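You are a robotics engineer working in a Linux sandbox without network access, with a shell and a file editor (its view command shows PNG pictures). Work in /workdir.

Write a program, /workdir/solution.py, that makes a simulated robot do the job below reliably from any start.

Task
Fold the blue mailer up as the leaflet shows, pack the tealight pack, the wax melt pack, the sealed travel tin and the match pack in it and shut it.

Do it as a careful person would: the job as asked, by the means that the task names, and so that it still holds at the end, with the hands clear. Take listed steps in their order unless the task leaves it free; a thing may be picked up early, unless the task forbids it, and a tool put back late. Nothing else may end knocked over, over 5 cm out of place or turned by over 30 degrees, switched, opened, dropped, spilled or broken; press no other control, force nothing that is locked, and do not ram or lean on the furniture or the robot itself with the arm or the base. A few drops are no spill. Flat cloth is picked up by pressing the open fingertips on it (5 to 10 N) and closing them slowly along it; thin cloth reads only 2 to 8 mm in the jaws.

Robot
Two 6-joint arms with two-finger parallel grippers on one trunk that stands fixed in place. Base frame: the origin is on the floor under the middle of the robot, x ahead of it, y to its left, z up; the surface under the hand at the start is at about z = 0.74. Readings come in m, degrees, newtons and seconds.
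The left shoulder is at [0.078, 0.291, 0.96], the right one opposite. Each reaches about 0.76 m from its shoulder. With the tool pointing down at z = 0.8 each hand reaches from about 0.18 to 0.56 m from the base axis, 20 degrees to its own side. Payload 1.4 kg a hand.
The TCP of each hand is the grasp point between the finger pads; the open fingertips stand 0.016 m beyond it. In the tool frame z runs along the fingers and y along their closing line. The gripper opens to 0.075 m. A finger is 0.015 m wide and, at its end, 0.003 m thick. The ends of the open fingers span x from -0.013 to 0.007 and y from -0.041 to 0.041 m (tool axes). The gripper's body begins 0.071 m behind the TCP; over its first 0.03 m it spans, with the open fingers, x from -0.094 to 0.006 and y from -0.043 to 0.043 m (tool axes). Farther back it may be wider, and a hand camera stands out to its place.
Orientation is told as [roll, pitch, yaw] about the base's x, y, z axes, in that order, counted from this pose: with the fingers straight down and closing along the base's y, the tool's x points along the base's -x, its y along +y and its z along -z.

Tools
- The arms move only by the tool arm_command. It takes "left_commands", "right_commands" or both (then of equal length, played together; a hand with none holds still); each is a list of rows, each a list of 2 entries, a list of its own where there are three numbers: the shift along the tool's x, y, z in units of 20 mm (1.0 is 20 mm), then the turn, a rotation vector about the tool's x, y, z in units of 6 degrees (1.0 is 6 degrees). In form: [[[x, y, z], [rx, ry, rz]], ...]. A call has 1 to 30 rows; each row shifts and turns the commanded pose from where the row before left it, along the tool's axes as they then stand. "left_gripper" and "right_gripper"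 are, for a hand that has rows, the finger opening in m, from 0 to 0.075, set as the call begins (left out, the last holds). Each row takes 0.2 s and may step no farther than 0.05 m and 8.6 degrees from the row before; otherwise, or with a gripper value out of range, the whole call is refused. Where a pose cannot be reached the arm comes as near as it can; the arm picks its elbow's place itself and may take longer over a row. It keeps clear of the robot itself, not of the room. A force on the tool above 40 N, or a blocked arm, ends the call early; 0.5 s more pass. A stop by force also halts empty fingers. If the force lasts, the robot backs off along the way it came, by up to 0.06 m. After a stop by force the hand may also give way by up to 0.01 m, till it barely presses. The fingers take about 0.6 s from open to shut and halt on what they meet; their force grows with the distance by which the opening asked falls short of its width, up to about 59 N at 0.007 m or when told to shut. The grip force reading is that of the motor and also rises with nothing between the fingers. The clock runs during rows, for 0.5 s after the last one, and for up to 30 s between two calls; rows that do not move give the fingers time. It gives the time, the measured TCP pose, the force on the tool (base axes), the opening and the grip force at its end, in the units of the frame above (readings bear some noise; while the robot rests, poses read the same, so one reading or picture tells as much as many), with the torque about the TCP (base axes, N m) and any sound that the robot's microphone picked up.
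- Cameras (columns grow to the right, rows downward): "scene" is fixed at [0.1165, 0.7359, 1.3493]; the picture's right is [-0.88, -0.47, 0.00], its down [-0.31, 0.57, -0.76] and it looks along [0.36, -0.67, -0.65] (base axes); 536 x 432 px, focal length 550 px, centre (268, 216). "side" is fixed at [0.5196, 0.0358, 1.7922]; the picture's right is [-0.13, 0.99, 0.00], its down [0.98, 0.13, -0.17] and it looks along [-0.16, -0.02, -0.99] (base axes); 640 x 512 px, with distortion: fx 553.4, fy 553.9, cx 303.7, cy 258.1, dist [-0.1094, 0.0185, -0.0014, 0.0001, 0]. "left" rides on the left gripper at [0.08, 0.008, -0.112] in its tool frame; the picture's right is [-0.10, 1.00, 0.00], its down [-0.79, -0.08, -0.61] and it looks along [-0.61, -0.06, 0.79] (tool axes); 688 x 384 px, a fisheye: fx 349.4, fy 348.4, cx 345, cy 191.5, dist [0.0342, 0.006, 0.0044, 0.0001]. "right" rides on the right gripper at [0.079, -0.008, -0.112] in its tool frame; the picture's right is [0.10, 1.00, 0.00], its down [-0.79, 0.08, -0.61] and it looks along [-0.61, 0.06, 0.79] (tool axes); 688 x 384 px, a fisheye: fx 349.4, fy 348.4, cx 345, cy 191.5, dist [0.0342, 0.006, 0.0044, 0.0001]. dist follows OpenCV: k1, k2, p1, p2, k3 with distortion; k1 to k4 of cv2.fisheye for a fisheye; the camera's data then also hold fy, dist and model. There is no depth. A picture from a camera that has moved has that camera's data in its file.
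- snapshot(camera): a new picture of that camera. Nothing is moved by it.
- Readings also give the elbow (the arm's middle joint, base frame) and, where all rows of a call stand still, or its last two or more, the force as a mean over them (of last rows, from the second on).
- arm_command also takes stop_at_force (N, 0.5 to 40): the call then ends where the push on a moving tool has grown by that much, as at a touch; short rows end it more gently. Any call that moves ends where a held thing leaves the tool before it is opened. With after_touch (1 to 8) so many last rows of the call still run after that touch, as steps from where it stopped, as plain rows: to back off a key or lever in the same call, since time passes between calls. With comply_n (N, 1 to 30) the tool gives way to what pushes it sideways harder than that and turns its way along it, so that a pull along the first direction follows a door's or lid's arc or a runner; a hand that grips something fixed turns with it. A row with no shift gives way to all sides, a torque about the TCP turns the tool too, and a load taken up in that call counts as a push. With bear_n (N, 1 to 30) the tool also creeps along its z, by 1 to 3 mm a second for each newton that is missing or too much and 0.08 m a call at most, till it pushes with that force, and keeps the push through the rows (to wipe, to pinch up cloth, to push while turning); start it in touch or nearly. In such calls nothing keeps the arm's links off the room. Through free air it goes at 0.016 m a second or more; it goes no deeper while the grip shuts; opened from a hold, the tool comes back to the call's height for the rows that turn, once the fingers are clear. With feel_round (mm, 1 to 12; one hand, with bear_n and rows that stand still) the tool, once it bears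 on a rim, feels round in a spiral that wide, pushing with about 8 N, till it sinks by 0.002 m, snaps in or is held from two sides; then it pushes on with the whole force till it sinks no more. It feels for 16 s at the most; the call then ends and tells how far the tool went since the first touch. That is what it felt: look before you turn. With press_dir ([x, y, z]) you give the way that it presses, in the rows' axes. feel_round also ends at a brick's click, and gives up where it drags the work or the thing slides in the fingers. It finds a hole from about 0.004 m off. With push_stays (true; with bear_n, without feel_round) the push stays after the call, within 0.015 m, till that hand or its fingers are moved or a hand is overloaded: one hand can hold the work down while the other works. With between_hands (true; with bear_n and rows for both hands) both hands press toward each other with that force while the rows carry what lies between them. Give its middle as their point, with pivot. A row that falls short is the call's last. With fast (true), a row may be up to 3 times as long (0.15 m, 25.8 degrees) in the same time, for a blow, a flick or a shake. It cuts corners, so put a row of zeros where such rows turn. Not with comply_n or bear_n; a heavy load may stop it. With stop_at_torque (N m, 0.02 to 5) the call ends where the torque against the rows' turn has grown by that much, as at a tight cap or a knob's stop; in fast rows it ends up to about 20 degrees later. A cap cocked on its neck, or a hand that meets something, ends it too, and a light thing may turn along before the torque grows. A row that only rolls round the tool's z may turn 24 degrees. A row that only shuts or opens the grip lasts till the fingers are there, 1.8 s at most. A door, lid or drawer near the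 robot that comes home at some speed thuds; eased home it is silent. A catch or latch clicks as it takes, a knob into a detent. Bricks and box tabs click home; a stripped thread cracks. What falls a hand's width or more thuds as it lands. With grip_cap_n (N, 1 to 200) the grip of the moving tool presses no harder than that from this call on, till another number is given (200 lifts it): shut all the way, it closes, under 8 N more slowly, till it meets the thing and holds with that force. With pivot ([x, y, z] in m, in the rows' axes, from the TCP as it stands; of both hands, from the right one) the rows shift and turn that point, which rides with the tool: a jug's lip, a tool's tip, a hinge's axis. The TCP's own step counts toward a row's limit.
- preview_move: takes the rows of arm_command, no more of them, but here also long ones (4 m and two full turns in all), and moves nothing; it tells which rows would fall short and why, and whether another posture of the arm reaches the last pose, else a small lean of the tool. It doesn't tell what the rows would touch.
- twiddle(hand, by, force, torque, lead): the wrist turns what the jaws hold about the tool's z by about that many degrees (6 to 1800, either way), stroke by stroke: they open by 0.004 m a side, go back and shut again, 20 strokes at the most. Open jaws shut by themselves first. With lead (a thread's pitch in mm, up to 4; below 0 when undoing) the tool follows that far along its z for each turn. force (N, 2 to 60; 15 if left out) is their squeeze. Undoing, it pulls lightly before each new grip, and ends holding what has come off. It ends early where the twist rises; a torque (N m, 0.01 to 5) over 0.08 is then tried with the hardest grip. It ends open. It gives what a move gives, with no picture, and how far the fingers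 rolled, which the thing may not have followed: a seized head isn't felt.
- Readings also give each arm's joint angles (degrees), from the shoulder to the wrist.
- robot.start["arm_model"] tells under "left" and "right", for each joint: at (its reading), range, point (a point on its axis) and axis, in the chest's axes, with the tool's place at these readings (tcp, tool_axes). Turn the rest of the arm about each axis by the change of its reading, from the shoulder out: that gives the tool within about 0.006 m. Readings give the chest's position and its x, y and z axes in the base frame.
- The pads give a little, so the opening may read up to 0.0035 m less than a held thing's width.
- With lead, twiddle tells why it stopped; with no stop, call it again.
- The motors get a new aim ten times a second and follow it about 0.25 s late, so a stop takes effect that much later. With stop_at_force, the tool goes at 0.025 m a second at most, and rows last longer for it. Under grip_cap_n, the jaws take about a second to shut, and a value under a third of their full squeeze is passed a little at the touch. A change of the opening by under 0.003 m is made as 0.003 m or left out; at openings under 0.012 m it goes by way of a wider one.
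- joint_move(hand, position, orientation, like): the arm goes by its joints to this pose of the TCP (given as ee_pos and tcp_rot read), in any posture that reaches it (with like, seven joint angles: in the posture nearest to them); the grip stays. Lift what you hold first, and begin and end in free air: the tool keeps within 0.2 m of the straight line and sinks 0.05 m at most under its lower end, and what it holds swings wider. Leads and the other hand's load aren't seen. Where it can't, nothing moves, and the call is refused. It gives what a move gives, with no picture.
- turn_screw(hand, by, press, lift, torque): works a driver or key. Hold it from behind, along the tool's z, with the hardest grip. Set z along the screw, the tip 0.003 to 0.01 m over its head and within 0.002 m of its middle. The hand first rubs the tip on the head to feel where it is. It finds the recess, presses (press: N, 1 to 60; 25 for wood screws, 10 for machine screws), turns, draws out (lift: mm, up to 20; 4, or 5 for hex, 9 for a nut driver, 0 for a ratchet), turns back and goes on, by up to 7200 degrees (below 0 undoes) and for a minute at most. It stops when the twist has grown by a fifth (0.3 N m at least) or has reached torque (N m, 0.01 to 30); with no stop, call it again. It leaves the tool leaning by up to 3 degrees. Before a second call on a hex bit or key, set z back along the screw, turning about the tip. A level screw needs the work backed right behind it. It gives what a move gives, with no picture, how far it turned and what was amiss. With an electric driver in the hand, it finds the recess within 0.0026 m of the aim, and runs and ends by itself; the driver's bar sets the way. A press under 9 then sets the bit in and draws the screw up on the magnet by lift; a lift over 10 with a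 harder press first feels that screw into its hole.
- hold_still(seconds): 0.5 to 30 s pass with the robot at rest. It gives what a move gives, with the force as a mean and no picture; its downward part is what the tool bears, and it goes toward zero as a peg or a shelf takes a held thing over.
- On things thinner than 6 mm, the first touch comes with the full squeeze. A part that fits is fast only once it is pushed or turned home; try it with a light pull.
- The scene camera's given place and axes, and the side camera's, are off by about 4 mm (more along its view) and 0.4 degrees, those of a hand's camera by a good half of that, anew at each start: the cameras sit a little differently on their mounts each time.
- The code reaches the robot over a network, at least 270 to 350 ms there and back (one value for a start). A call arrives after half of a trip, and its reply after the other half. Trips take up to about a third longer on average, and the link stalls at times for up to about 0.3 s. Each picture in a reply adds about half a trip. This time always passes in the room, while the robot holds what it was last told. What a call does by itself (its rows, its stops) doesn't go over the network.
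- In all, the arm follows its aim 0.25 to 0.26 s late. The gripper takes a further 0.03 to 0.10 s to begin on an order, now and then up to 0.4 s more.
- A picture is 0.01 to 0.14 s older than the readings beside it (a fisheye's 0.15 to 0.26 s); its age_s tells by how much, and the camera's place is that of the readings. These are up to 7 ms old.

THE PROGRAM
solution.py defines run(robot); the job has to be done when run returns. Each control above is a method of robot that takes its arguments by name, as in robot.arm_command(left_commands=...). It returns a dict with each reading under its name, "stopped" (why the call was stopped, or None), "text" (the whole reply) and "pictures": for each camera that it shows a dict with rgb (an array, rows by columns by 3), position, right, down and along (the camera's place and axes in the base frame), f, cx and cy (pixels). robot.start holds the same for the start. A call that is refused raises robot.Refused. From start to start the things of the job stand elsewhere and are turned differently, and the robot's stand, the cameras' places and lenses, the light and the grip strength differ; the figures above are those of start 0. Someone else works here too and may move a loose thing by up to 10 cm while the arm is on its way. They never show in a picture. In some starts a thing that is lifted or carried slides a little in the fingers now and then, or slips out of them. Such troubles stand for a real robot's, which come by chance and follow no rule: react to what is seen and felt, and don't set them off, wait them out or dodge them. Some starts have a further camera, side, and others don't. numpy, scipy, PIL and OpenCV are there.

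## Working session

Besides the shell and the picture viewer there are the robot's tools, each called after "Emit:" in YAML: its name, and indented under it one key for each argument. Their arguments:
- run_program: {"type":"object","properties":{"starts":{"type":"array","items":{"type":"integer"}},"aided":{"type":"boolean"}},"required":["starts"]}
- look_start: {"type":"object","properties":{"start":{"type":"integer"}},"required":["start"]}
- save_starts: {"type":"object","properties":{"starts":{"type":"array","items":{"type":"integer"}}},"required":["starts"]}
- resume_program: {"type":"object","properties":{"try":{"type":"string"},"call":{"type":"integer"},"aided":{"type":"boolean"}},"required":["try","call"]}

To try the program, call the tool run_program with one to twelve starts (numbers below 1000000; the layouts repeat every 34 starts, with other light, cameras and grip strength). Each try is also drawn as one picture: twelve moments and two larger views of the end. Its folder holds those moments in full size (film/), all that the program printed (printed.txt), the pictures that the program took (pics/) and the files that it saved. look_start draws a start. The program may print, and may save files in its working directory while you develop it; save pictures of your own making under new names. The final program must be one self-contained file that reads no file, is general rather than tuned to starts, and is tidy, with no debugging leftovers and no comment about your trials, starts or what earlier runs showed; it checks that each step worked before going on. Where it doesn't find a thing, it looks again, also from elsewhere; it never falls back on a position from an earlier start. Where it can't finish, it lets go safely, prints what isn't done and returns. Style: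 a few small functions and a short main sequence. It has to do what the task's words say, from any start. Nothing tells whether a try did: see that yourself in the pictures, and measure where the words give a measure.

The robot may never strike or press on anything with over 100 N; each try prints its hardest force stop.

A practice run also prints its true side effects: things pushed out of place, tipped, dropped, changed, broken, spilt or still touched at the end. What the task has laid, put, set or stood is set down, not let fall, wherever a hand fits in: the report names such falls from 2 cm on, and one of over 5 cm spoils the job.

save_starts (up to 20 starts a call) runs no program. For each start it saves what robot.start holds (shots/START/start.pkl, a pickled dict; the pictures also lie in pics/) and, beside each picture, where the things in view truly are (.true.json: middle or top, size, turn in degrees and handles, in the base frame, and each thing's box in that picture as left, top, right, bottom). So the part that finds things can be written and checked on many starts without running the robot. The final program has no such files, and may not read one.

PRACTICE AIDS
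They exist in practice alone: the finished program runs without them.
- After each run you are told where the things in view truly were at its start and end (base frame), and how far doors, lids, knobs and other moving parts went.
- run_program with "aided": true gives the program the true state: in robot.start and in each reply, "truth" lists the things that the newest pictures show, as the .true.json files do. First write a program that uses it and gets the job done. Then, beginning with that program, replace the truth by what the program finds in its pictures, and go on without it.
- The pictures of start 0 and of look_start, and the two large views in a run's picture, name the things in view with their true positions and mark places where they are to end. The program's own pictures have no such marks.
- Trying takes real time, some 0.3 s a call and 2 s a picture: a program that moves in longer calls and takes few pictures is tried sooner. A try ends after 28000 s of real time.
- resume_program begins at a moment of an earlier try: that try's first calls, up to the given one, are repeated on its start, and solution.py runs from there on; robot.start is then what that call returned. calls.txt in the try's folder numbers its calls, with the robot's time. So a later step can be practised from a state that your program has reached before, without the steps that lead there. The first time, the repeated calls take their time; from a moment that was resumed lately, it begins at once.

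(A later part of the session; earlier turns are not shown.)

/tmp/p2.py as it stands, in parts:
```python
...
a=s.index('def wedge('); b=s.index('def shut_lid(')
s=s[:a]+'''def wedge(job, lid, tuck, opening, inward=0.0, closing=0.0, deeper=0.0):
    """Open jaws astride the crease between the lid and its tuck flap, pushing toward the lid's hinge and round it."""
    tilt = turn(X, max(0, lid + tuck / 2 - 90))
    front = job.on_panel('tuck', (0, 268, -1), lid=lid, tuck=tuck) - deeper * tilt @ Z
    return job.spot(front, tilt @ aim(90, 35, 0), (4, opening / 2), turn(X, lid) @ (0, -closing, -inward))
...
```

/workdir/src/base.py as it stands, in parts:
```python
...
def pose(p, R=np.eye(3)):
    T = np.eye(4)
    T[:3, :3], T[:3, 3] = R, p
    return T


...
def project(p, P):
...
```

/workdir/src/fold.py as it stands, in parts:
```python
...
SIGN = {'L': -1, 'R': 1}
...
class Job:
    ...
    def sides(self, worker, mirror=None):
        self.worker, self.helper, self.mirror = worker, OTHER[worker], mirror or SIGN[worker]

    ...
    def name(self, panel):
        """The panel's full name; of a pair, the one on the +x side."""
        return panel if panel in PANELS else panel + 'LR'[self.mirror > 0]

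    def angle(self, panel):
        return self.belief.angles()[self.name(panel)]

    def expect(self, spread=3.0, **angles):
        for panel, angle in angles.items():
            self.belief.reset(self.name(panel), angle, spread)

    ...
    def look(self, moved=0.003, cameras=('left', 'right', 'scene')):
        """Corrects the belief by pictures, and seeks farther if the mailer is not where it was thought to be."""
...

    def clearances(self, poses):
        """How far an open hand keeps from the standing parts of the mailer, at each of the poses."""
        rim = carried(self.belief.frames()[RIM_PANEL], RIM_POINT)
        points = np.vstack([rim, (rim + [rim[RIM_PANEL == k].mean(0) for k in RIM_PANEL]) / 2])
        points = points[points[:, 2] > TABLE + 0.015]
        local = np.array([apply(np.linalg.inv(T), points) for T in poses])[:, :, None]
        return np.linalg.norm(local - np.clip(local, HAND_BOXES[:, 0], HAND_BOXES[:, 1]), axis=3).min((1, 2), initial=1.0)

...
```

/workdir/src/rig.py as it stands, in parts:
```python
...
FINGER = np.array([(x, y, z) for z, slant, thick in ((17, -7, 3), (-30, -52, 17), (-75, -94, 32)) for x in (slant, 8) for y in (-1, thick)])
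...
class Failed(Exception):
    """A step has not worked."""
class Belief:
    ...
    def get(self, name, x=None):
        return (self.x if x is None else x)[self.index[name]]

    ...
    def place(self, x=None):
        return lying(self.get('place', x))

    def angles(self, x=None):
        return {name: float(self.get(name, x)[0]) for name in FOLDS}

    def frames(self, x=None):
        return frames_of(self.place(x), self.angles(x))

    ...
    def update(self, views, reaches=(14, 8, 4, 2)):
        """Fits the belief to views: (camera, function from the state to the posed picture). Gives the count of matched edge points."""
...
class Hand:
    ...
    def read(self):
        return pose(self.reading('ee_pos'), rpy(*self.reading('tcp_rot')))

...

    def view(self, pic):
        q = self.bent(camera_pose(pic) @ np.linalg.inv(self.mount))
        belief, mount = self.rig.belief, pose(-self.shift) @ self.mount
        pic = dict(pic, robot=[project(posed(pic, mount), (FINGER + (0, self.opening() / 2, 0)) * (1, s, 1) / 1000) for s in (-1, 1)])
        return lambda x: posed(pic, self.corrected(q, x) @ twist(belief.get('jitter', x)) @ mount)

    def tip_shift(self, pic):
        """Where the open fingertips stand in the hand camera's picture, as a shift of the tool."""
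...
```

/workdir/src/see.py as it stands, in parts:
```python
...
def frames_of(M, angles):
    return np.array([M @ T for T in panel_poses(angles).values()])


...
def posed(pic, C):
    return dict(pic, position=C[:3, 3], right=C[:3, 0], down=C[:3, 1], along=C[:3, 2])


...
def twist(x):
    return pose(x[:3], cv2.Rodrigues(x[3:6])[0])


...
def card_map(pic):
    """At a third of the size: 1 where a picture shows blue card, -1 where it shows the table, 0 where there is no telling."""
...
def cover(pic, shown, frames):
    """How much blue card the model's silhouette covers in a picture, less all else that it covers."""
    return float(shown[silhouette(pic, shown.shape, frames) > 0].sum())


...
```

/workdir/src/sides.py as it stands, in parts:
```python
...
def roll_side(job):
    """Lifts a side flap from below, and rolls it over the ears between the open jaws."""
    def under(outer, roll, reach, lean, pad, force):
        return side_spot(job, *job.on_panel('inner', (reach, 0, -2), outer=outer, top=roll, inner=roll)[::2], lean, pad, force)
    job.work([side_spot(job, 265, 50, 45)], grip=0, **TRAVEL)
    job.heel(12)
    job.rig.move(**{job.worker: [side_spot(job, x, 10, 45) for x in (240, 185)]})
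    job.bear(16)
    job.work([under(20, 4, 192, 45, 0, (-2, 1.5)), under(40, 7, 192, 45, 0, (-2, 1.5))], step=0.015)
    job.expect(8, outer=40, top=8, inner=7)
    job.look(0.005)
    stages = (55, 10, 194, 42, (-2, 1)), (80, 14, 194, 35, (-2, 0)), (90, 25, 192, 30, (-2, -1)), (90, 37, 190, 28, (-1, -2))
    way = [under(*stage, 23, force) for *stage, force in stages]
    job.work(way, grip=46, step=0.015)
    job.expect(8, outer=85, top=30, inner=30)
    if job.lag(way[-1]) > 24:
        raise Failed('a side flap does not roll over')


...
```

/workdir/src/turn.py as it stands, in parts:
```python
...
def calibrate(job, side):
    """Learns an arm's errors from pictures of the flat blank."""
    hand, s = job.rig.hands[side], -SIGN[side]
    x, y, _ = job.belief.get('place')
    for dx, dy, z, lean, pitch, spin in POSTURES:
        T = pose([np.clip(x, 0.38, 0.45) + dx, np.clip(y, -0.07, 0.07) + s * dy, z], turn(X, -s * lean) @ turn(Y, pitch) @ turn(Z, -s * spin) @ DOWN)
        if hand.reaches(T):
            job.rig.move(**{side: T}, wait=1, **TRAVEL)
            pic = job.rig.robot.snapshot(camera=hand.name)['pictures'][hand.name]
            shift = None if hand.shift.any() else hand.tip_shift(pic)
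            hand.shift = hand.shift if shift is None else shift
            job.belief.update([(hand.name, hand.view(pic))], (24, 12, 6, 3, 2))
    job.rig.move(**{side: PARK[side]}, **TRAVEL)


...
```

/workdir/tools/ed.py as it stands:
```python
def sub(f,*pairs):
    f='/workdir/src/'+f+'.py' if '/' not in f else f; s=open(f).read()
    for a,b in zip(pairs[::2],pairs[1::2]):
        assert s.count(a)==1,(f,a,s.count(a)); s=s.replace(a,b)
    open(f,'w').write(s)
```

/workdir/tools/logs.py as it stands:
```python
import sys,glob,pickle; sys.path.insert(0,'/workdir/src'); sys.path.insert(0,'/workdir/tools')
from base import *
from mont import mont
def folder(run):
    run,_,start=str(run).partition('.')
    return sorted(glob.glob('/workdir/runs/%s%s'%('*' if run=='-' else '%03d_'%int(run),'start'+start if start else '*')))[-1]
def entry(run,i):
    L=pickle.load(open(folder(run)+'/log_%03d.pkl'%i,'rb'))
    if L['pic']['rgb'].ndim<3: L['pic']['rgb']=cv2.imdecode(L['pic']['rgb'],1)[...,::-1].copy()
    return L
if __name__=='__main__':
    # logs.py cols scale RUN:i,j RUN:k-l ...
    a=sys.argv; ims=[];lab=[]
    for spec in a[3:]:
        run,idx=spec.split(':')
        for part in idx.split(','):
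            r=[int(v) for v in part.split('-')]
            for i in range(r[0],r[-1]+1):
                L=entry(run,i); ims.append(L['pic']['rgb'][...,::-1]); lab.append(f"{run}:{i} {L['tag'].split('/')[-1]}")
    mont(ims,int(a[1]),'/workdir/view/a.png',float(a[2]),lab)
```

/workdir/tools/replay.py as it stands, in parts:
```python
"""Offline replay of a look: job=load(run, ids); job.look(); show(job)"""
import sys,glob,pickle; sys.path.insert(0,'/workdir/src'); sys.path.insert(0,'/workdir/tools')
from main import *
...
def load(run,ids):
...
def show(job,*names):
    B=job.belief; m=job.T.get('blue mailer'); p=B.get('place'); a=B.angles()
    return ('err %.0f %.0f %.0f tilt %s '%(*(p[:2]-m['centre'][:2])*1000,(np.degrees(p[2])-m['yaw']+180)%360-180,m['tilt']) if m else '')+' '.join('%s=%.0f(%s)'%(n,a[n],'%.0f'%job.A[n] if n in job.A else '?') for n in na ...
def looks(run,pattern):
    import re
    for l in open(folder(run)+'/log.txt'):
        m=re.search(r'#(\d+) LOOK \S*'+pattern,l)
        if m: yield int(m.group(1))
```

```bash
cd /workdir; cat > /tmp/e.py <<'E'
import sys; sys.path.insert(0,'/workdir/tools')
from ed import sub
sub('turn','''    """Learns an arm's errors from pictures of the flat blank."""
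    hand, s = job.rig.hands[side], -SIGN[side]
''','''    """Learns an arm's errors from pictures of its fingertips and the flat blank."""
    hand, s, views, shifts = job.rig.hands[side], -SIGN[side], [], []
''','''            shift = None if hand.shift.any() else hand.tip_shift(pic)
            hand.shift = hand.shift if shift is None else shift
            job.belief.update([(hand.name, hand.view(pic))], (24, 12, 6, 3, 2))
''','''            views.append(hand.view(pic))
            shifts.append(hand.tip_shift(pic))
    hand.shift = np.median([shift for shift in shifts if shift is not None and abs(shift).max() < 0.009] or [hand.shift], 0)
    for view in views:
        job.belief.update([(hand.name, view)], (24, 12, 6, 3, 2))
''')
sub('rig','''        belief, mount = self.rig.belief, pose(-self.shift) @ self.mount
        pic = dict(pic, robot=[project(posed(pic, mount), (FINGER''','''        pic = dict(pic, robot=[project(posed(pic, self.camera()), (FINGER''',
"@ twist(belief.get('jitter', x)) @ mount)","@ twist(self.rig.belief.get('jitter', x)) @ self.camera())",
'''    def view(self, pic):
        q =''','''    def camera(self):
        """The hand camera's pose, counted from where the fingertips have been seen to be."""
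        return pose(-self.shift) @ self.mount

    def view(self, pic):
        q =''')
sub('fold','''    def clearances(self, poses):''','''    def shows(self, views, **angles):
        """Whether the pictures speak for these fold angles rather than for the believed ones."""
        other = frames_of(self.belief.place(), {**self.belief.angles(), **{self.name(k): v for k, v in angles.items()}})
        maps = [(pic, card_map(pic)) for pic in (view(self.belief.x) for _, view in views)]
        return sum(cover(pic, shown, other) - cover(pic, shown, self.belief.frames()) for pic, shown in maps) > 0

    def clearances(self, poses):''')
sub('sides','''    job.look(0.005)
    stages''','''    if job.shows(job.look(0.005), outer=0, top=0, inner=0):
        job.expect(outer=0, top=0, inner=0)
        raise Failed('the finger is not under the side flap')
    stages''')
E
python3 /tmp/e.py; grep -n "\.shift\|\.mount" src/*.py | grep -v "^src/dev" | cut -c1-170
cat > /tmp/fl.py <<'E'
import sys,glob,re; sys.path.insert(0,'/workdir/tools')
from replay import *
runs=[re.search(r'(\d+)_start(\d+)',f) for f in sorted(glob.glob('/workdir/runs/07[489]_start*')+glob.glob('/workdir/runs/080_start*'))]
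runs=['%d.%s'%(int(m[1]),m[2]) for m in runs][int(sys.argv[1])::2]
for run in runs:
    o=run
    for n in looks(run,'fold_sides/roll_side'):
        job=load(run,range(n-2,n+1)); a=job.belief.angles(); s='L' if abs(a['outerL']-40)<0.01 else 'R'; job.sides(s)
        v=job.look(0.005,job.cams); B=job.belief; other=frames_of(B.place(),{**B.angles(),'outer'+s:0,'top'+s:0,'inner'+s:0})
        g=[cover(p,card_map(p),other)-cover(p,card_map(p),B.frames()) for p in (w(B.x) for _,w in v)]
        o+=' | %s %s %d'%(s,show(job,'outer'+s).split('=')[-1],sum(g))
    print(o,flush=True)
E
(python3 /tmp/fl.py 0 > /tmp/a.txt 2>&1 & python3 /tmp/fl.py 1 > /tmp/b.txt 2>&1; wait); sort /tmp/a.txt /tmp/b.txt | paste - - | cut -c1-200
```

```text
src/rig.py:113:        self.mount = np.linalg.inv(self.cmd) @ camera_pose(start['pictures'][self.name])
src/rig.py:114:        self.shift = np.zeros(3)
src/rig.py:167:        return pose(-self.shift) @ self.mount
src/rig.py:170:        q = self.bent(camera_pose(pic) @ np.linalg.inv(self.mount))
src/rig.py:176:        pic = posed(pic, self.mount)
src/turn.py:50:    hand.shift = np.median([shift for shift in shifts if shift is not None and abs(shift).max() < 0.009] or [hand.shift], 0)
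74.40 | L 40(40) -1856 | R 43(43) -1959	74.44 | R 42(41) -2343 | L 41(41) -1422
74.45 | L 43(44) -1820 | R 39(40) -2048	74.46 | R 35(41) -2073 | L 42(44) -1514
74.47 | L 41(40) -1527 | R 42(41) -2352	74.48 | L 45(45) -1757 | R 42(41) -1847
74.49 | L 42(41) -1730 | R 42(43) -2341	74.50 | R 41(42) -2267 | L 40(44) -1960
74.52 | L 42(43) -1866 | R 40(42) -2145	74.53 | R 42(42) -2153 | L 43(42) -1471
74.54 | R 40(42) -2521 | L 41(41) -1349	74.55 | L 41(42) -1295 | R 44(42) -2095
78.61 | R 40(40) -2111 | L 42(40) -1095	78.68 | L 41(40) -1545 | R 43(40) -2142
78.69 | R 43(42) -2266 | L 38(37) -1223	78.70 | R 41(42) -2310 | L 46(44) -1343
78.71 | R 45(45) -2534 | L 42(42) -1502	78.72 | L 45(42) -1652 | R 42(43) -2106
78.73 | R 41(42) -2206 | L 43(41) -1327	78.74 | L 42(43) -1765 | R 39(40) -2016
78.75 | R 41(42) -2094 | L 44(44) -1830	78.76
78.77 | R 42(42) -2085 | L 44(44) -1820	78.78 | R 41(41) -2197 | L 40(42) -1633
79.68 | L 42(41) -1481 | R 42(43) -2298	79.72 | L 44(41) -1689 | R 43(43) -2130
79.76 | R 40(40) -2115 | L 41(42) -1258	79.79 | L 41(42) -1952 | R 40(43) -2378
79.80 | R 43(44) -2431 | L 39(41) -1463	79.81 | L 43(41) -1386 | R 41(41) -1938
79.82 | L 42(42) -1428 | R 41(41) -1949	79.83 | L 46(42) -1679 | R 40(41) -2186
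79.84 | R 41(41) -2100 | L 41(42) -1406	79.85 | R 41(42) -2262 | L 46(43) -1428
79.86 | L 42(43) -1806 | R 39(40) -1772	79.87 | R 43(43) -2287 | L 47(43) -1856
80.76 | R 3(1) -31	
```

```bash
cd /workdir; python3 - <<'E'
import sys,re; sys.path.insert(0,'/workdir/tools')
from ed import sub
s=open('/workdir/src/fold.py').read(); a=s.index('    def shows('); b=s.index('    def clearances('); open('/workdir/src/fold.py','w').write(s[:a]+s[b:])
sub('sides','''    if job.shows(job.look(0.005), outer=0, top=0, inner=0):
        job.expect(outer=0, top=0, inner=0)
        raise''','''    job.look(0.005)
    if job.angle('outer') < 22:
        raise''')
E
diff -r old/src_078 src -x __pycache__; cat src/items.py
```

```text
diff -r -x __pycache__ old/src_078/fold.py src/fold.py
137c137
<         """Takes the upright front wall from above with the helping hand."""
---
>         """Takes the front wall from above with the helping hand, whose jaws open the wider the farther it leans out."""
138a139,140
>         lean = np.clip(6 * self.rig.mishaps - 60 - self.on_panel('front', (0, -116, 0))[1], 0, 34)
>         self.help([self.spot(np.add(point, (0, -lean / 2, up)), axes) for up in (above, 0)], grip=40 + lean, step=0.015)
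140d141
<         self.help([self.holding], step=0.015)
141a143
>         self.check_pinch(self.helper, 'front')
142a145,149
> 
>     def check_pinch(self, side, panel):
>         if not 1.2 < self.rig.hands[side].opening() < 4:
>             self.doubt(10, panel)
>             raise Failed('the %s is not between the fingers' % panel)
diff -r -x __pycache__ old/src_078/lid.py src/lid.py
18,22d17
< def check_pinch(job, side, what):
<     if not 1.2 < job.rig.hands[side].opening() < 4:
<         raise Failed('the %s is not between the fingers' % what)
< 
< 
30c25
<     check_pinch(job, job.helper, 'lid')
---
>     job.check_pinch(job.helper, 'lid')
64c59
<     check_pinch(job, job.worker, 'tuck flap')
---
>     job.check_pinch(job.worker, 'tuck')
200c195
<     job.expect(25, lid=70)
---
>     job.expect(6, lid=88) if down else job.expect(25, lid=70)
diff -r -x __pycache__ old/src_078/rig.py src/rig.py
8a9
> BULK = np.array([(x, y, z) for z, half in ((17, 45), (-60, 100), (-280, 100)) for x in (-half, half) for y in (-half, half)]) / 1000
163a165,168
>     def camera(self):
>         """The hand camera's pose, counted from where the fingertips have been seen to be."""
>         return pose(-self.shift) @ self.mount
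> 
166,168c171,172
<         belief, mount = self.rig.belief, pose(-self.shift) @ self.mount
<         pic = dict(pic, fingers=[project(posed(pic, mount), (FINGER + (0, self.opening() / 2, 0)) * (1, s, 1) / 1000) for s in (-1, 1)])
<         return lambda x: posed(pic, self.corrected(q, x) @ twist(belief.get('jitter', x)) @ mount)
---
>         pic = dict(pic, robot=[project(posed(pic, self.camera()), (FINGER + (0, self.opening() / 2, 0)) * (1, s, 1) / 1000) for s in (-1, 1)])
>         return lambda x: posed(pic, self.corrected(q, x) @ twist(self.rig.belief.get('jitter', x)) @ self.camera())
245a250
>         pic = dict(pic, robot=[project(pic, apply(hand.true(), BULK)) for hand in self.hands.values()])
diff -r -x __pycache__ old/src_078/see.py src/see.py
155,156c155,156
<     for finger in pic.get('fingers', ()):
<         cv2.fillConvexPoly(other, cv2.convexHull(np.int32(finger)), 0)
---
>     for part in pic.get('robot', ()):
>         cv2.fillConvexPoly(other, cv2.convexHull(np.int32(np.clip(part, -9000, 9000))), 0)
diff -r -x __pycache__ old/src_078/sides.py src/sides.py
106a107,108
>     if job.angle('outer') < 22:
>         raise Failed('the finger is not under the side flap')
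diff -r -x __pycache__ old/src_078/turn.py src/turn.py
40,41c40,41
<     """Learns an arm's errors from pictures of the flat blank."""
<     hand, s = job.rig.hands[side], -SIGN[side]
---
>     """Learns an arm's errors from pictures of its fingertips and the flat blank."""
>     hand, s, views, shifts = job.rig.hands[side], -SIGN[side], [], []
48,50c48,52
<             shift = None if hand.shift.any() else hand.tip_shift(pic)
<             hand.shift = hand.shift if shift is None else shift
<             job.belief.update([(hand.name, hand.view(pic))], (24, 12, 6, 3, 2))
---
>             views.append(hand.view(pic))
>             shifts.append(hand.tip_shift(pic))
>     hand.shift = np.median([shift for shift in shifts if shift is not None and abs(shift).max() < 0.009] or [hand.shift], 0)
>     for view in views:
>         job.belief.update([(hand.name, view)], (24, 12, 6, 3, 2))
diff -r -x __pycache__ old/src_078/walls.py src/walls.py
142a143,146
> def faces_robot(job, slack=1):
>     return (abs(route(job, NEARER)[-1] - job.belief.get('place')) < slack * np.array([0.015, 0.015, 0.05])).all()
> 
> 
145c149
<     if (abs(route(job, NEARER)[-1] - job.belief.get('place')) < (0.015, 0.015, 0.05)).all():
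---
>     if faces_robot(job):
154a159,160
>     if not faces_robot(job, 4):
>         raise Failed('the mailer does not turn toward the robot')
from fold import *

SIDE = {'tealight pack': 'L', 'wax melt pack': 'L', TIN: 'R', 'match pack': 'R'}
LOOKOUTS = (0.29, 0.28, 2), (0.45, 0.27, -5), (0.33, 0.42, 4), (0.26, 0.16, 14), (0.5, 0.4, -14), (0.42, 0.1, -10)
SOFT_GRIP = 12


def note_items(job, views, names, limit=0.04):
    """Notes where those of the items lie that show clearly. Gives their names."""
    pics, seen = [view(job.belief.x) for _, view in views], []
    for name in names:
        known = job.items.get(name)
        fits = [fit for pic in pics for fit in find_item(pic, name, known) if fit[0] < limit]
        if fits:
            job.items[name] = min(fits, key=lambda fit: fit[0] + (0 if known is None else 0.3 * np.linalg.norm(fit[1][:2] - known[:2])))[1]
            seen.append(name)
    return seen


def seek_items(job, names):
    """Looks for the items from one lookout after another."""
    missing = list(names)
    for x, y, pitch in LOOKOUTS:
        if not missing:
            return
        sides = sorted({SIDE[name] for name in missing})
        goals = {s: pose([x, -SIGN[s] * y, 0.93], turn(Y, pitch) @ DOWN) for s in sides}
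        if job.clearances(goals.values()).min() < 0.025:
            continue
        job.fly(goals, 75)
        for side in sides:
            seen = note_items(job, [job.rig.view(NAME[side])], [name for name in missing if SIDE[name] == side])
            missing = [name for name in missing if name not in seen]
    seen = missing and note_items(job, [job.rig.view(camera) for camera in (*job.rig.fixed, 'left', 'right')], missing, 0.07)
    if len(seen) < len(missing):
        raise Failed('the %s is nowhere to be seen' % next(name for name in missing if name not in seen))


def footprint(name, place):
    return apply(lying(place), item_points(name))[::2, :2]


def neighbours(job, name):
    return np.vstack([footprint(other, place) for other, place in job.items.items() if other != name])


def gap(points, others):
    return np.linalg.norm(points[:, None] - others[None], axis=2).min()


def grasp_of(job, name, place, upright=False, margin=0.005):
    """The plainest pose, with the width between the jaws, in which a hand can close round an item; or None."""
    side, (length, width, _) = SIDE[name], ITEMS[name]
    skews = (0, 30, -30, 60, -60, 90) if name == TIN else (0,) if upright else (0, 15, -15, 28, -28) + (90, 75, 105) * (length < 60)
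    leans = [(0, 0)] if upright else [(a, b) for a in (0, -12, 12, -24, 24, -36, -45) for b in (0, -9, 9)]
    others, options = neighbours(job, name), []
    for skew, (lean, tilt) in product(skews, leans):
        askew = skew * (name != TIN)
        spin = ((30 if name == TIN else SIGN[side] * np.degrees(place[2])) + skew + 60) % 180 - 60
        R = turn(Z, SIGN[side] * spin) @ turn(Y, lean) @ turn(X, tilt) @ DOWN
        T = pose(np.array([*place[:2], TABLE + 0.011 + 0.0004 * abs(tilt)]) - 0.008 * R[:, 2], R)
        span = length if askew > 60 else width / np.cos(np.radians(askew))
        crowded = gap(apply(T, np.outer((-1, 1), (span / 2000 + 0.018) * Y))[:, :2], others) < 0.02
        options.append((abs(lean) + 3 * abs(tilt) + 1.5 * min(abs(askew), 10 + abs(askew - 90)) + 30 * crowded, T, span))
    for _, T, span in sorted(options, key=lambda option: option[0]):
        way = T, T @ pose(-0.07 * Z)
        if job.room.admits(T) and all(map(job.rig.hands[side].reaches, way)) and job.clearances(way).min() > margin:
            return T, span


def come_over(job, name, upright):
    """Brings a hand over an item till its camera shows it lying under the jaws. Gives the grasp."""
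    side = SIDE[name]
    for limit in (0.05, 0.05, 0.06, 0.08, 0.1, 0.12):
        before = job.items[name]
        grasp = grasp_of(job, name, before, upright)
        if grasp is None:
            return None
        job.fly({side: grasp[0] @ pose(-0.07 * Z)}, 75)
        if not note_items(job, [job.rig.view(NAME[side])], [name], limit):
            seek_items(job, [name])
            continue
        change = job.items[name] - before
        change[2] = 0 if name == TIN else (change[2] + np.pi / 2) % np.pi - np.pi / 2
        T = lying(before + change) @ np.linalg.inv(lying(before)) @ grasp[0]
        if np.linalg.norm(change[:2]) < 0.012 and abs(change[2]) < 0.15 and job.rig.hands[side].reaches(T, spare=-0.007):
            return T, grasp[1]
    raise Failed('the %s does not come into view under the hand' % name)


def pick(job, name, upright=False):
    """Takes an item with a light grip. Gives its pose in the hand, or None if there is no way to grasp it."""
    side = SIDE[name]
    for _ in range(4):
        grasp = come_over(job, name, upright)
        if grasp is None:
            return None
        T, width = grasp
        job.rig.move(**{side: [T @ pose(-0.03 * Z), T]}, grip={side: min(75, width + 26)}, step=0.015, wait=1)
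        if apart(job.rig.hands[side].true(), T)[0] < 0.012:
            job.rig.move(**{side: T}, grip={side: 0}, grip_cap_n=SOFT_GRIP, wait=7)
            held = np.linalg.inv(job.rig.hands[side].true()) @ lying(job.items[name])
            held[1, 3] = -0.0105 * held[1, 2]
            if holds(job, name):
                job.carried = name, T
                return held
            job.rig.move(**{side: T}, grip={side: 75}, grip_cap_n=200, wait=2)
        job.rig.move(**{side: T @ pose(-0.07 * Z)})
    raise Failed('the %s does not come into the jaws' % name)


def holds(job, name):
    return ITEMS[name][1] - 6 < job.rig.hands[SIDE[name]].opening() < 62


def set_down(job, name, T):
    """Lowers the held item till it stands. Tells whether it has got down as far as T."""
    job.rig.move(**{SIDE[name]: [raised(T, 8), (T, -2.5 * Z, T[:3, 3])]}, step=0.008, wait=1)
    return job.rig.hands[SIDE[name]].true()[2, 3] - T[2, 3] < 0.01


def ease_grip(job, name, T):
    side, job.carried = SIDE[name], None
    job.rig.move(**{side: T}, grip={side: min(75, max(job.rig.hands[side].opening(), ITEMS[name][1] - 2) + 9)}, grip_cap_n=200, wait=3)


def put_back(job):
    """After a mishap: sets an item that is still in the jaws down where it was taken from."""
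    if job.carried and holds(job, job.carried[0]):
        name, T = job.carried
        side, now = SIDE[name], job.rig.hands[SIDE[name]].true()
        job.rig.move(**{side: raised(now, max(0, 1000 * (TABLE + 0.1 - now[2, 3])))}, step=0.012)
        job.fly({side: raised(T, 40)})
        set_down(job, name, T)
        ease_grip(job, name, T)


def free_spots(job, name, busy):
    """Places for an item, clear of the busy points and of the other items, the handiest first."""
    room, side = job.room, -SIGN[SIDE[name]]
    edge = room.left if side > 0 else room.right
    others = neighbours(job, name)
    spots = [np.array([x, edge - side * inward, yaw]) for x in np.arange(max(0.27, room.near + 0.045), 0.6, 0.02)
             for inward in np.arange(0, 0.16, 0.02) for yaw in (0, 0.5, -0.5, 1.0, -1.0, 1.57)]
    for spot in sorted(spots, key=lambda p: np.hypot(p[0] - 0.43, p[1] - side * 0.33) + 0.02 * abs(p[2])):
        outline = footprint(name, spot)
        if gap(outline, others) > 0.035 and not in_the_way(outline, busy) and grasp_of(job, name, spot, True, 0.03):
            yield spot


def in_the_way(outline, busy):
    return (np.linalg.norm(outline[:, None] - busy[None, :, :2], axis=2) < busy[:, 2]).any()


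def put_aside(job, name, busy):
    """Moves an item to a free spot on its side of the table."""
    side, hand = SIDE[name], job.rig.hands[SIDE[name]]
    held = None if next(free_spots(job, name, busy), None) is None else pick(job, name)
    if held is None:
        return
    start = goal = hand.true()
    for _ in range(3):
        job.rig.move(**{side: raised(goal, 40)})
        goals = (lying(spot + [0, 0, half]) @ np.linalg.inv(held) for spot in free_spots(job, name, busy) for half in (0, np.pi))
        goal = next((T for T in goals if -60 < spin_of(side, T) < 120 and all(map(hand.reaches, (T, raised(T, 40), T @ pose(-0.07 * Z))))), start)
        job.fly({side: raised(goal, 40)})
        if not holds(job, name) or set_down(job, name, goal):
            break
        busy = np.vstack([busy, (*goal[:2, 3], 0.05)])
    if holds(job, name):
        job.items[name] = place_of(goal @ held)
        ease_grip(job, name, goal)
    job.rig.move(**{side: goal @ pose(-0.07 * Z)}, grip_cap_n=200)
    job.rig.send({}, grip={side: 75}, wait=2)
    if name not in note_items(job, [job.rig.view(NAME[side])], [other for other in ITEMS if SIDE[other] == side and other not in job.packed], 0.04):
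        seek_items(job, [name])


def spin_of(side, T):
    """How far a hand's camera is turned from the robot toward that hand's own side."""
    return SIGN[side] * np.degrees(np.arctan2(-T[0, 1], T[1, 1]))


def place_of(T):
    return np.array([T[0, 3], T[1, 3], np.arctan2(T[1, 0], T[0, 0])])


def clear_table(job, busy):
    """Puts aside the items that lie in the way; busy holds discs (x, y, radius)."""
    for _ in range(3):
        for name in sorted(ITEMS, key=lambda name: -abs(job.items[name][1])):
            if in_the_way(footprint(name, job.items[name]), busy):
                put_aside(job, name, busy)
                job.park(SIDE[name])
```

```bash
cd /workdir && cat tools/mk.sh && tools/mk.sh && wc -l solution.py && python3 -c "import ast;ast.parse(open('solution.py').read())" && (python3 -m pyflakes solution.py || true) && grep -n -i "DEV\b\|truth\|open(\|pickle\|\.save\|imwrite" solution.py
```

```text
#!/bin/bash
# usage: mk.sh [dev ['python lines']]  -> concatenates the sources into solution.py
cd /workdir; : > solution.py
for f in base blank see rig fold items turn walls sides pack lid main $1; do [ -f src/$f.py ] && { grep -v '^from [a-z0-9_]* import \*' src/$f.py >> solution.py; echo >> solution.py; }; done
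[ -n "$2" ] && echo "$2" >> solution.py
python3 - <<'P'
import re
s=re.sub(r'\n{4,}','\n\n\n',open('solution.py').read()).rstrip()+'\n'
open('solution.py','w').write(s); compile(s,'solution.py','exec')
P
1933 solution.py
python3.13: No module named pyflakes
```

```bash
cd /workdir && cp solution.py old/solution_081.py && mkdir -p old/src_081 && cp src/*.py old/src_081/ && diff old/solution_075.py solution.py | head -300
```

```text
310,311c310,311
<     for finger in pic.get('fingers', ()):
<         cv2.fillConvexPoly(other, cv2.convexHull(np.int32(finger)), 0)
---
>     for part in pic.get('robot', ()):
>         cv2.fillConvexPoly(other, cv2.convexHull(np.int32(np.clip(part, -9000, 9000))), 0)
444a445
> BULK = np.array([(x, y, z) for z, half in ((17, 45), (-60, 100), (-280, 100)) for x in (-half, half) for y in (-half, half)]) / 1000
566c567
<     def reaches(self, T, hull=OPEN_HULL):
---
>     def reaches(self, T, hull=OPEN_HULL, spare=0.0):
568c569
<         spare = 0.006 * self.rig.mishaps
---
>         spare += 0.006 * self.rig.mishaps
599a601,604
>     def camera(self):
>         """The hand camera's pose, counted from where the fingertips have been seen to be."""
>         return pose(-self.shift) @ self.mount
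> 
602,604c607,608
<         belief, mount = self.rig.belief, pose(-self.shift) @ self.mount
<         pic = dict(pic, fingers=[project(posed(pic, mount), (FINGER + (0, self.opening() / 2, 0)) * (1, s, 1) / 1000) for s in (-1, 1)])
<         return lambda x: posed(pic, self.corrected(q, x) @ twist(belief.get('jitter', x)) @ mount)
---
>         pic = dict(pic, robot=[project(posed(pic, self.camera()), (FINGER + (0, self.opening() / 2, 0)) * (1, s, 1) / 1000) for s in (-1, 1)])
>         return lambda x: posed(pic, self.corrected(q, x) @ twist(self.rig.belief.get('jitter', x)) @ self.camera())
681a686
>         pic = dict(pic, robot=[project(pic, apply(hand.true(), BULK)) for hand in self.hands.values()])
819c824
<         """Takes the upright front wall from above with the helping hand."""
---
>         """Takes the front wall from above with the helping hand, whose jaws open the wider the farther it leans out."""
820a826,827
>         lean = np.clip(6 * self.rig.mishaps - 60 - self.on_panel('front', (0, -116, 0))[1], 0, 34)
>         self.help([self.spot(np.add(point, (0, -lean / 2, up)), axes) for up in (above, 0)], grip=40 + lean, step=0.015)
822d828
<         self.help([self.holding], step=0.015)
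823a830
>         self.check_pinch(self.helper, 'front')
825a833,837
>     def check_pinch(self, side, panel):
>         if not 1.2 < self.rig.hands[side].opening() < 4:
>             self.doubt(10, panel)
>             raise Failed('the %s is not between the fingers' % panel)
> 
1014,1015c1026,1028
<         if np.linalg.norm(change[:2]) < 0.012 and abs(change[2]) < 0.15:
<             return lying(before + change) @ np.linalg.inv(lying(before)) @ grasp[0], grasp[1]
---
>         T = lying(before + change) @ np.linalg.inv(lying(before)) @ grasp[0]
>         if np.linalg.norm(change[:2]) < 0.012 and abs(change[2]) < 0.15 and job.rig.hands[side].reaches(T, spare=-0.007):
>             return T, grasp[1]
1162,1163c1175,1176
<     """Learns an arm's errors from pictures of the flat blank."""
<     hand, s = job.rig.hands[side], -SIGN[side]
---
>     """Learns an arm's errors from pictures of its fingertips and the flat blank."""
>     hand, s, views, shifts = job.rig.hands[side], -SIGN[side], [], []
1170,1172c1183,1187
<             shift = None if hand.shift.any() else hand.tip_shift(pic)
<             hand.shift = hand.shift if shift is None else shift
<             job.belief.update([(hand.name, hand.view(pic))], (24, 12, 6, 3, 2))
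---
>             views.append(hand.view(pic))
>             shifts.append(hand.tip_shift(pic))
>     hand.shift = np.median([shift for shift in shifts if shift is not None and abs(shift).max() < 0.009] or [hand.shift], 0)
>     for view in views:
>         job.belief.update([(hand.name, view)], (24, 12, 6, 3, 2))
1417a1433,1436
> def faces_robot(job, slack=1):
>     return (abs(route(job, NEARER)[-1] - job.belief.get('place')) < slack * np.array([0.015, 0.015, 0.05])).all()
> 
> 
1420c1439
<     if (abs(route(job, NEARER)[-1] - job.belief.get('place')) < (0.015, 0.015, 0.05)).all():
---
>     if faces_robot(job):
1429a1449,1450
>     if not faces_robot(job, 4):
>         raise Failed('the mailer does not turn toward the robot')
1466c1487
<         arc, start, end = Arc(job, ear, (132, -72, -5), aim(90, 32, 0)), -25, 158
---
>         arc, start, end, wide = Arc(job, ear, (132, -72, -5), aim(90, 32, 0)), np.clip(job.angle(ear) - 16, -40, -25), 158, 25
1469,1471c1490,1492
<         arc, start, end = back_ear_arc(job, (35, 70, 110), ((105, 100, 92), (43, 38, 35), (-30, -28, -20))), 28, 170
<     job.work([arc.spot(start, shift=(50, 0, 45)), arc.spot(start)], grip=0, **TRAVEL)
<     job.sweep(arc, start, 145, 1.2, stride=60)
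---
>         arc, start, end, wide = back_ear_arc(job, (35, 70, 110), ((105, 100, 92), (43, 38, 35), (-30, -28, -20))), 28, 170, 0
>     job.work([arc.spot(start, shift=(50, -wide, 45)), arc.spot(start)], grip=0, **TRAVEL)
>     job.sweep(arc, start, 145, 1.2, stride=62)
1535a1557,1558
>     if job.angle('outer') < 22:
>         raise Failed('the finger is not under the side flap')
1688,1692d1710
< def check_pinch(job, side, what):
<     if not 1.2 < job.rig.hands[side].opening() < 4:
<         raise Failed('the %s is not between the fingers' % what)
< 
< 
1700c1718
<     check_pinch(job, job.helper, 'lid')
---
>     job.check_pinch(job.helper, 'lid')
1734c1752
<     check_pinch(job, job.worker, 'tuck flap')
---
>     job.check_pinch(job.worker, 'tuck')
1870c1888
<     job.expect(25, lid=70)
---
>     job.expect(6, lid=88) if down else job.expect(25, lid=70)
```

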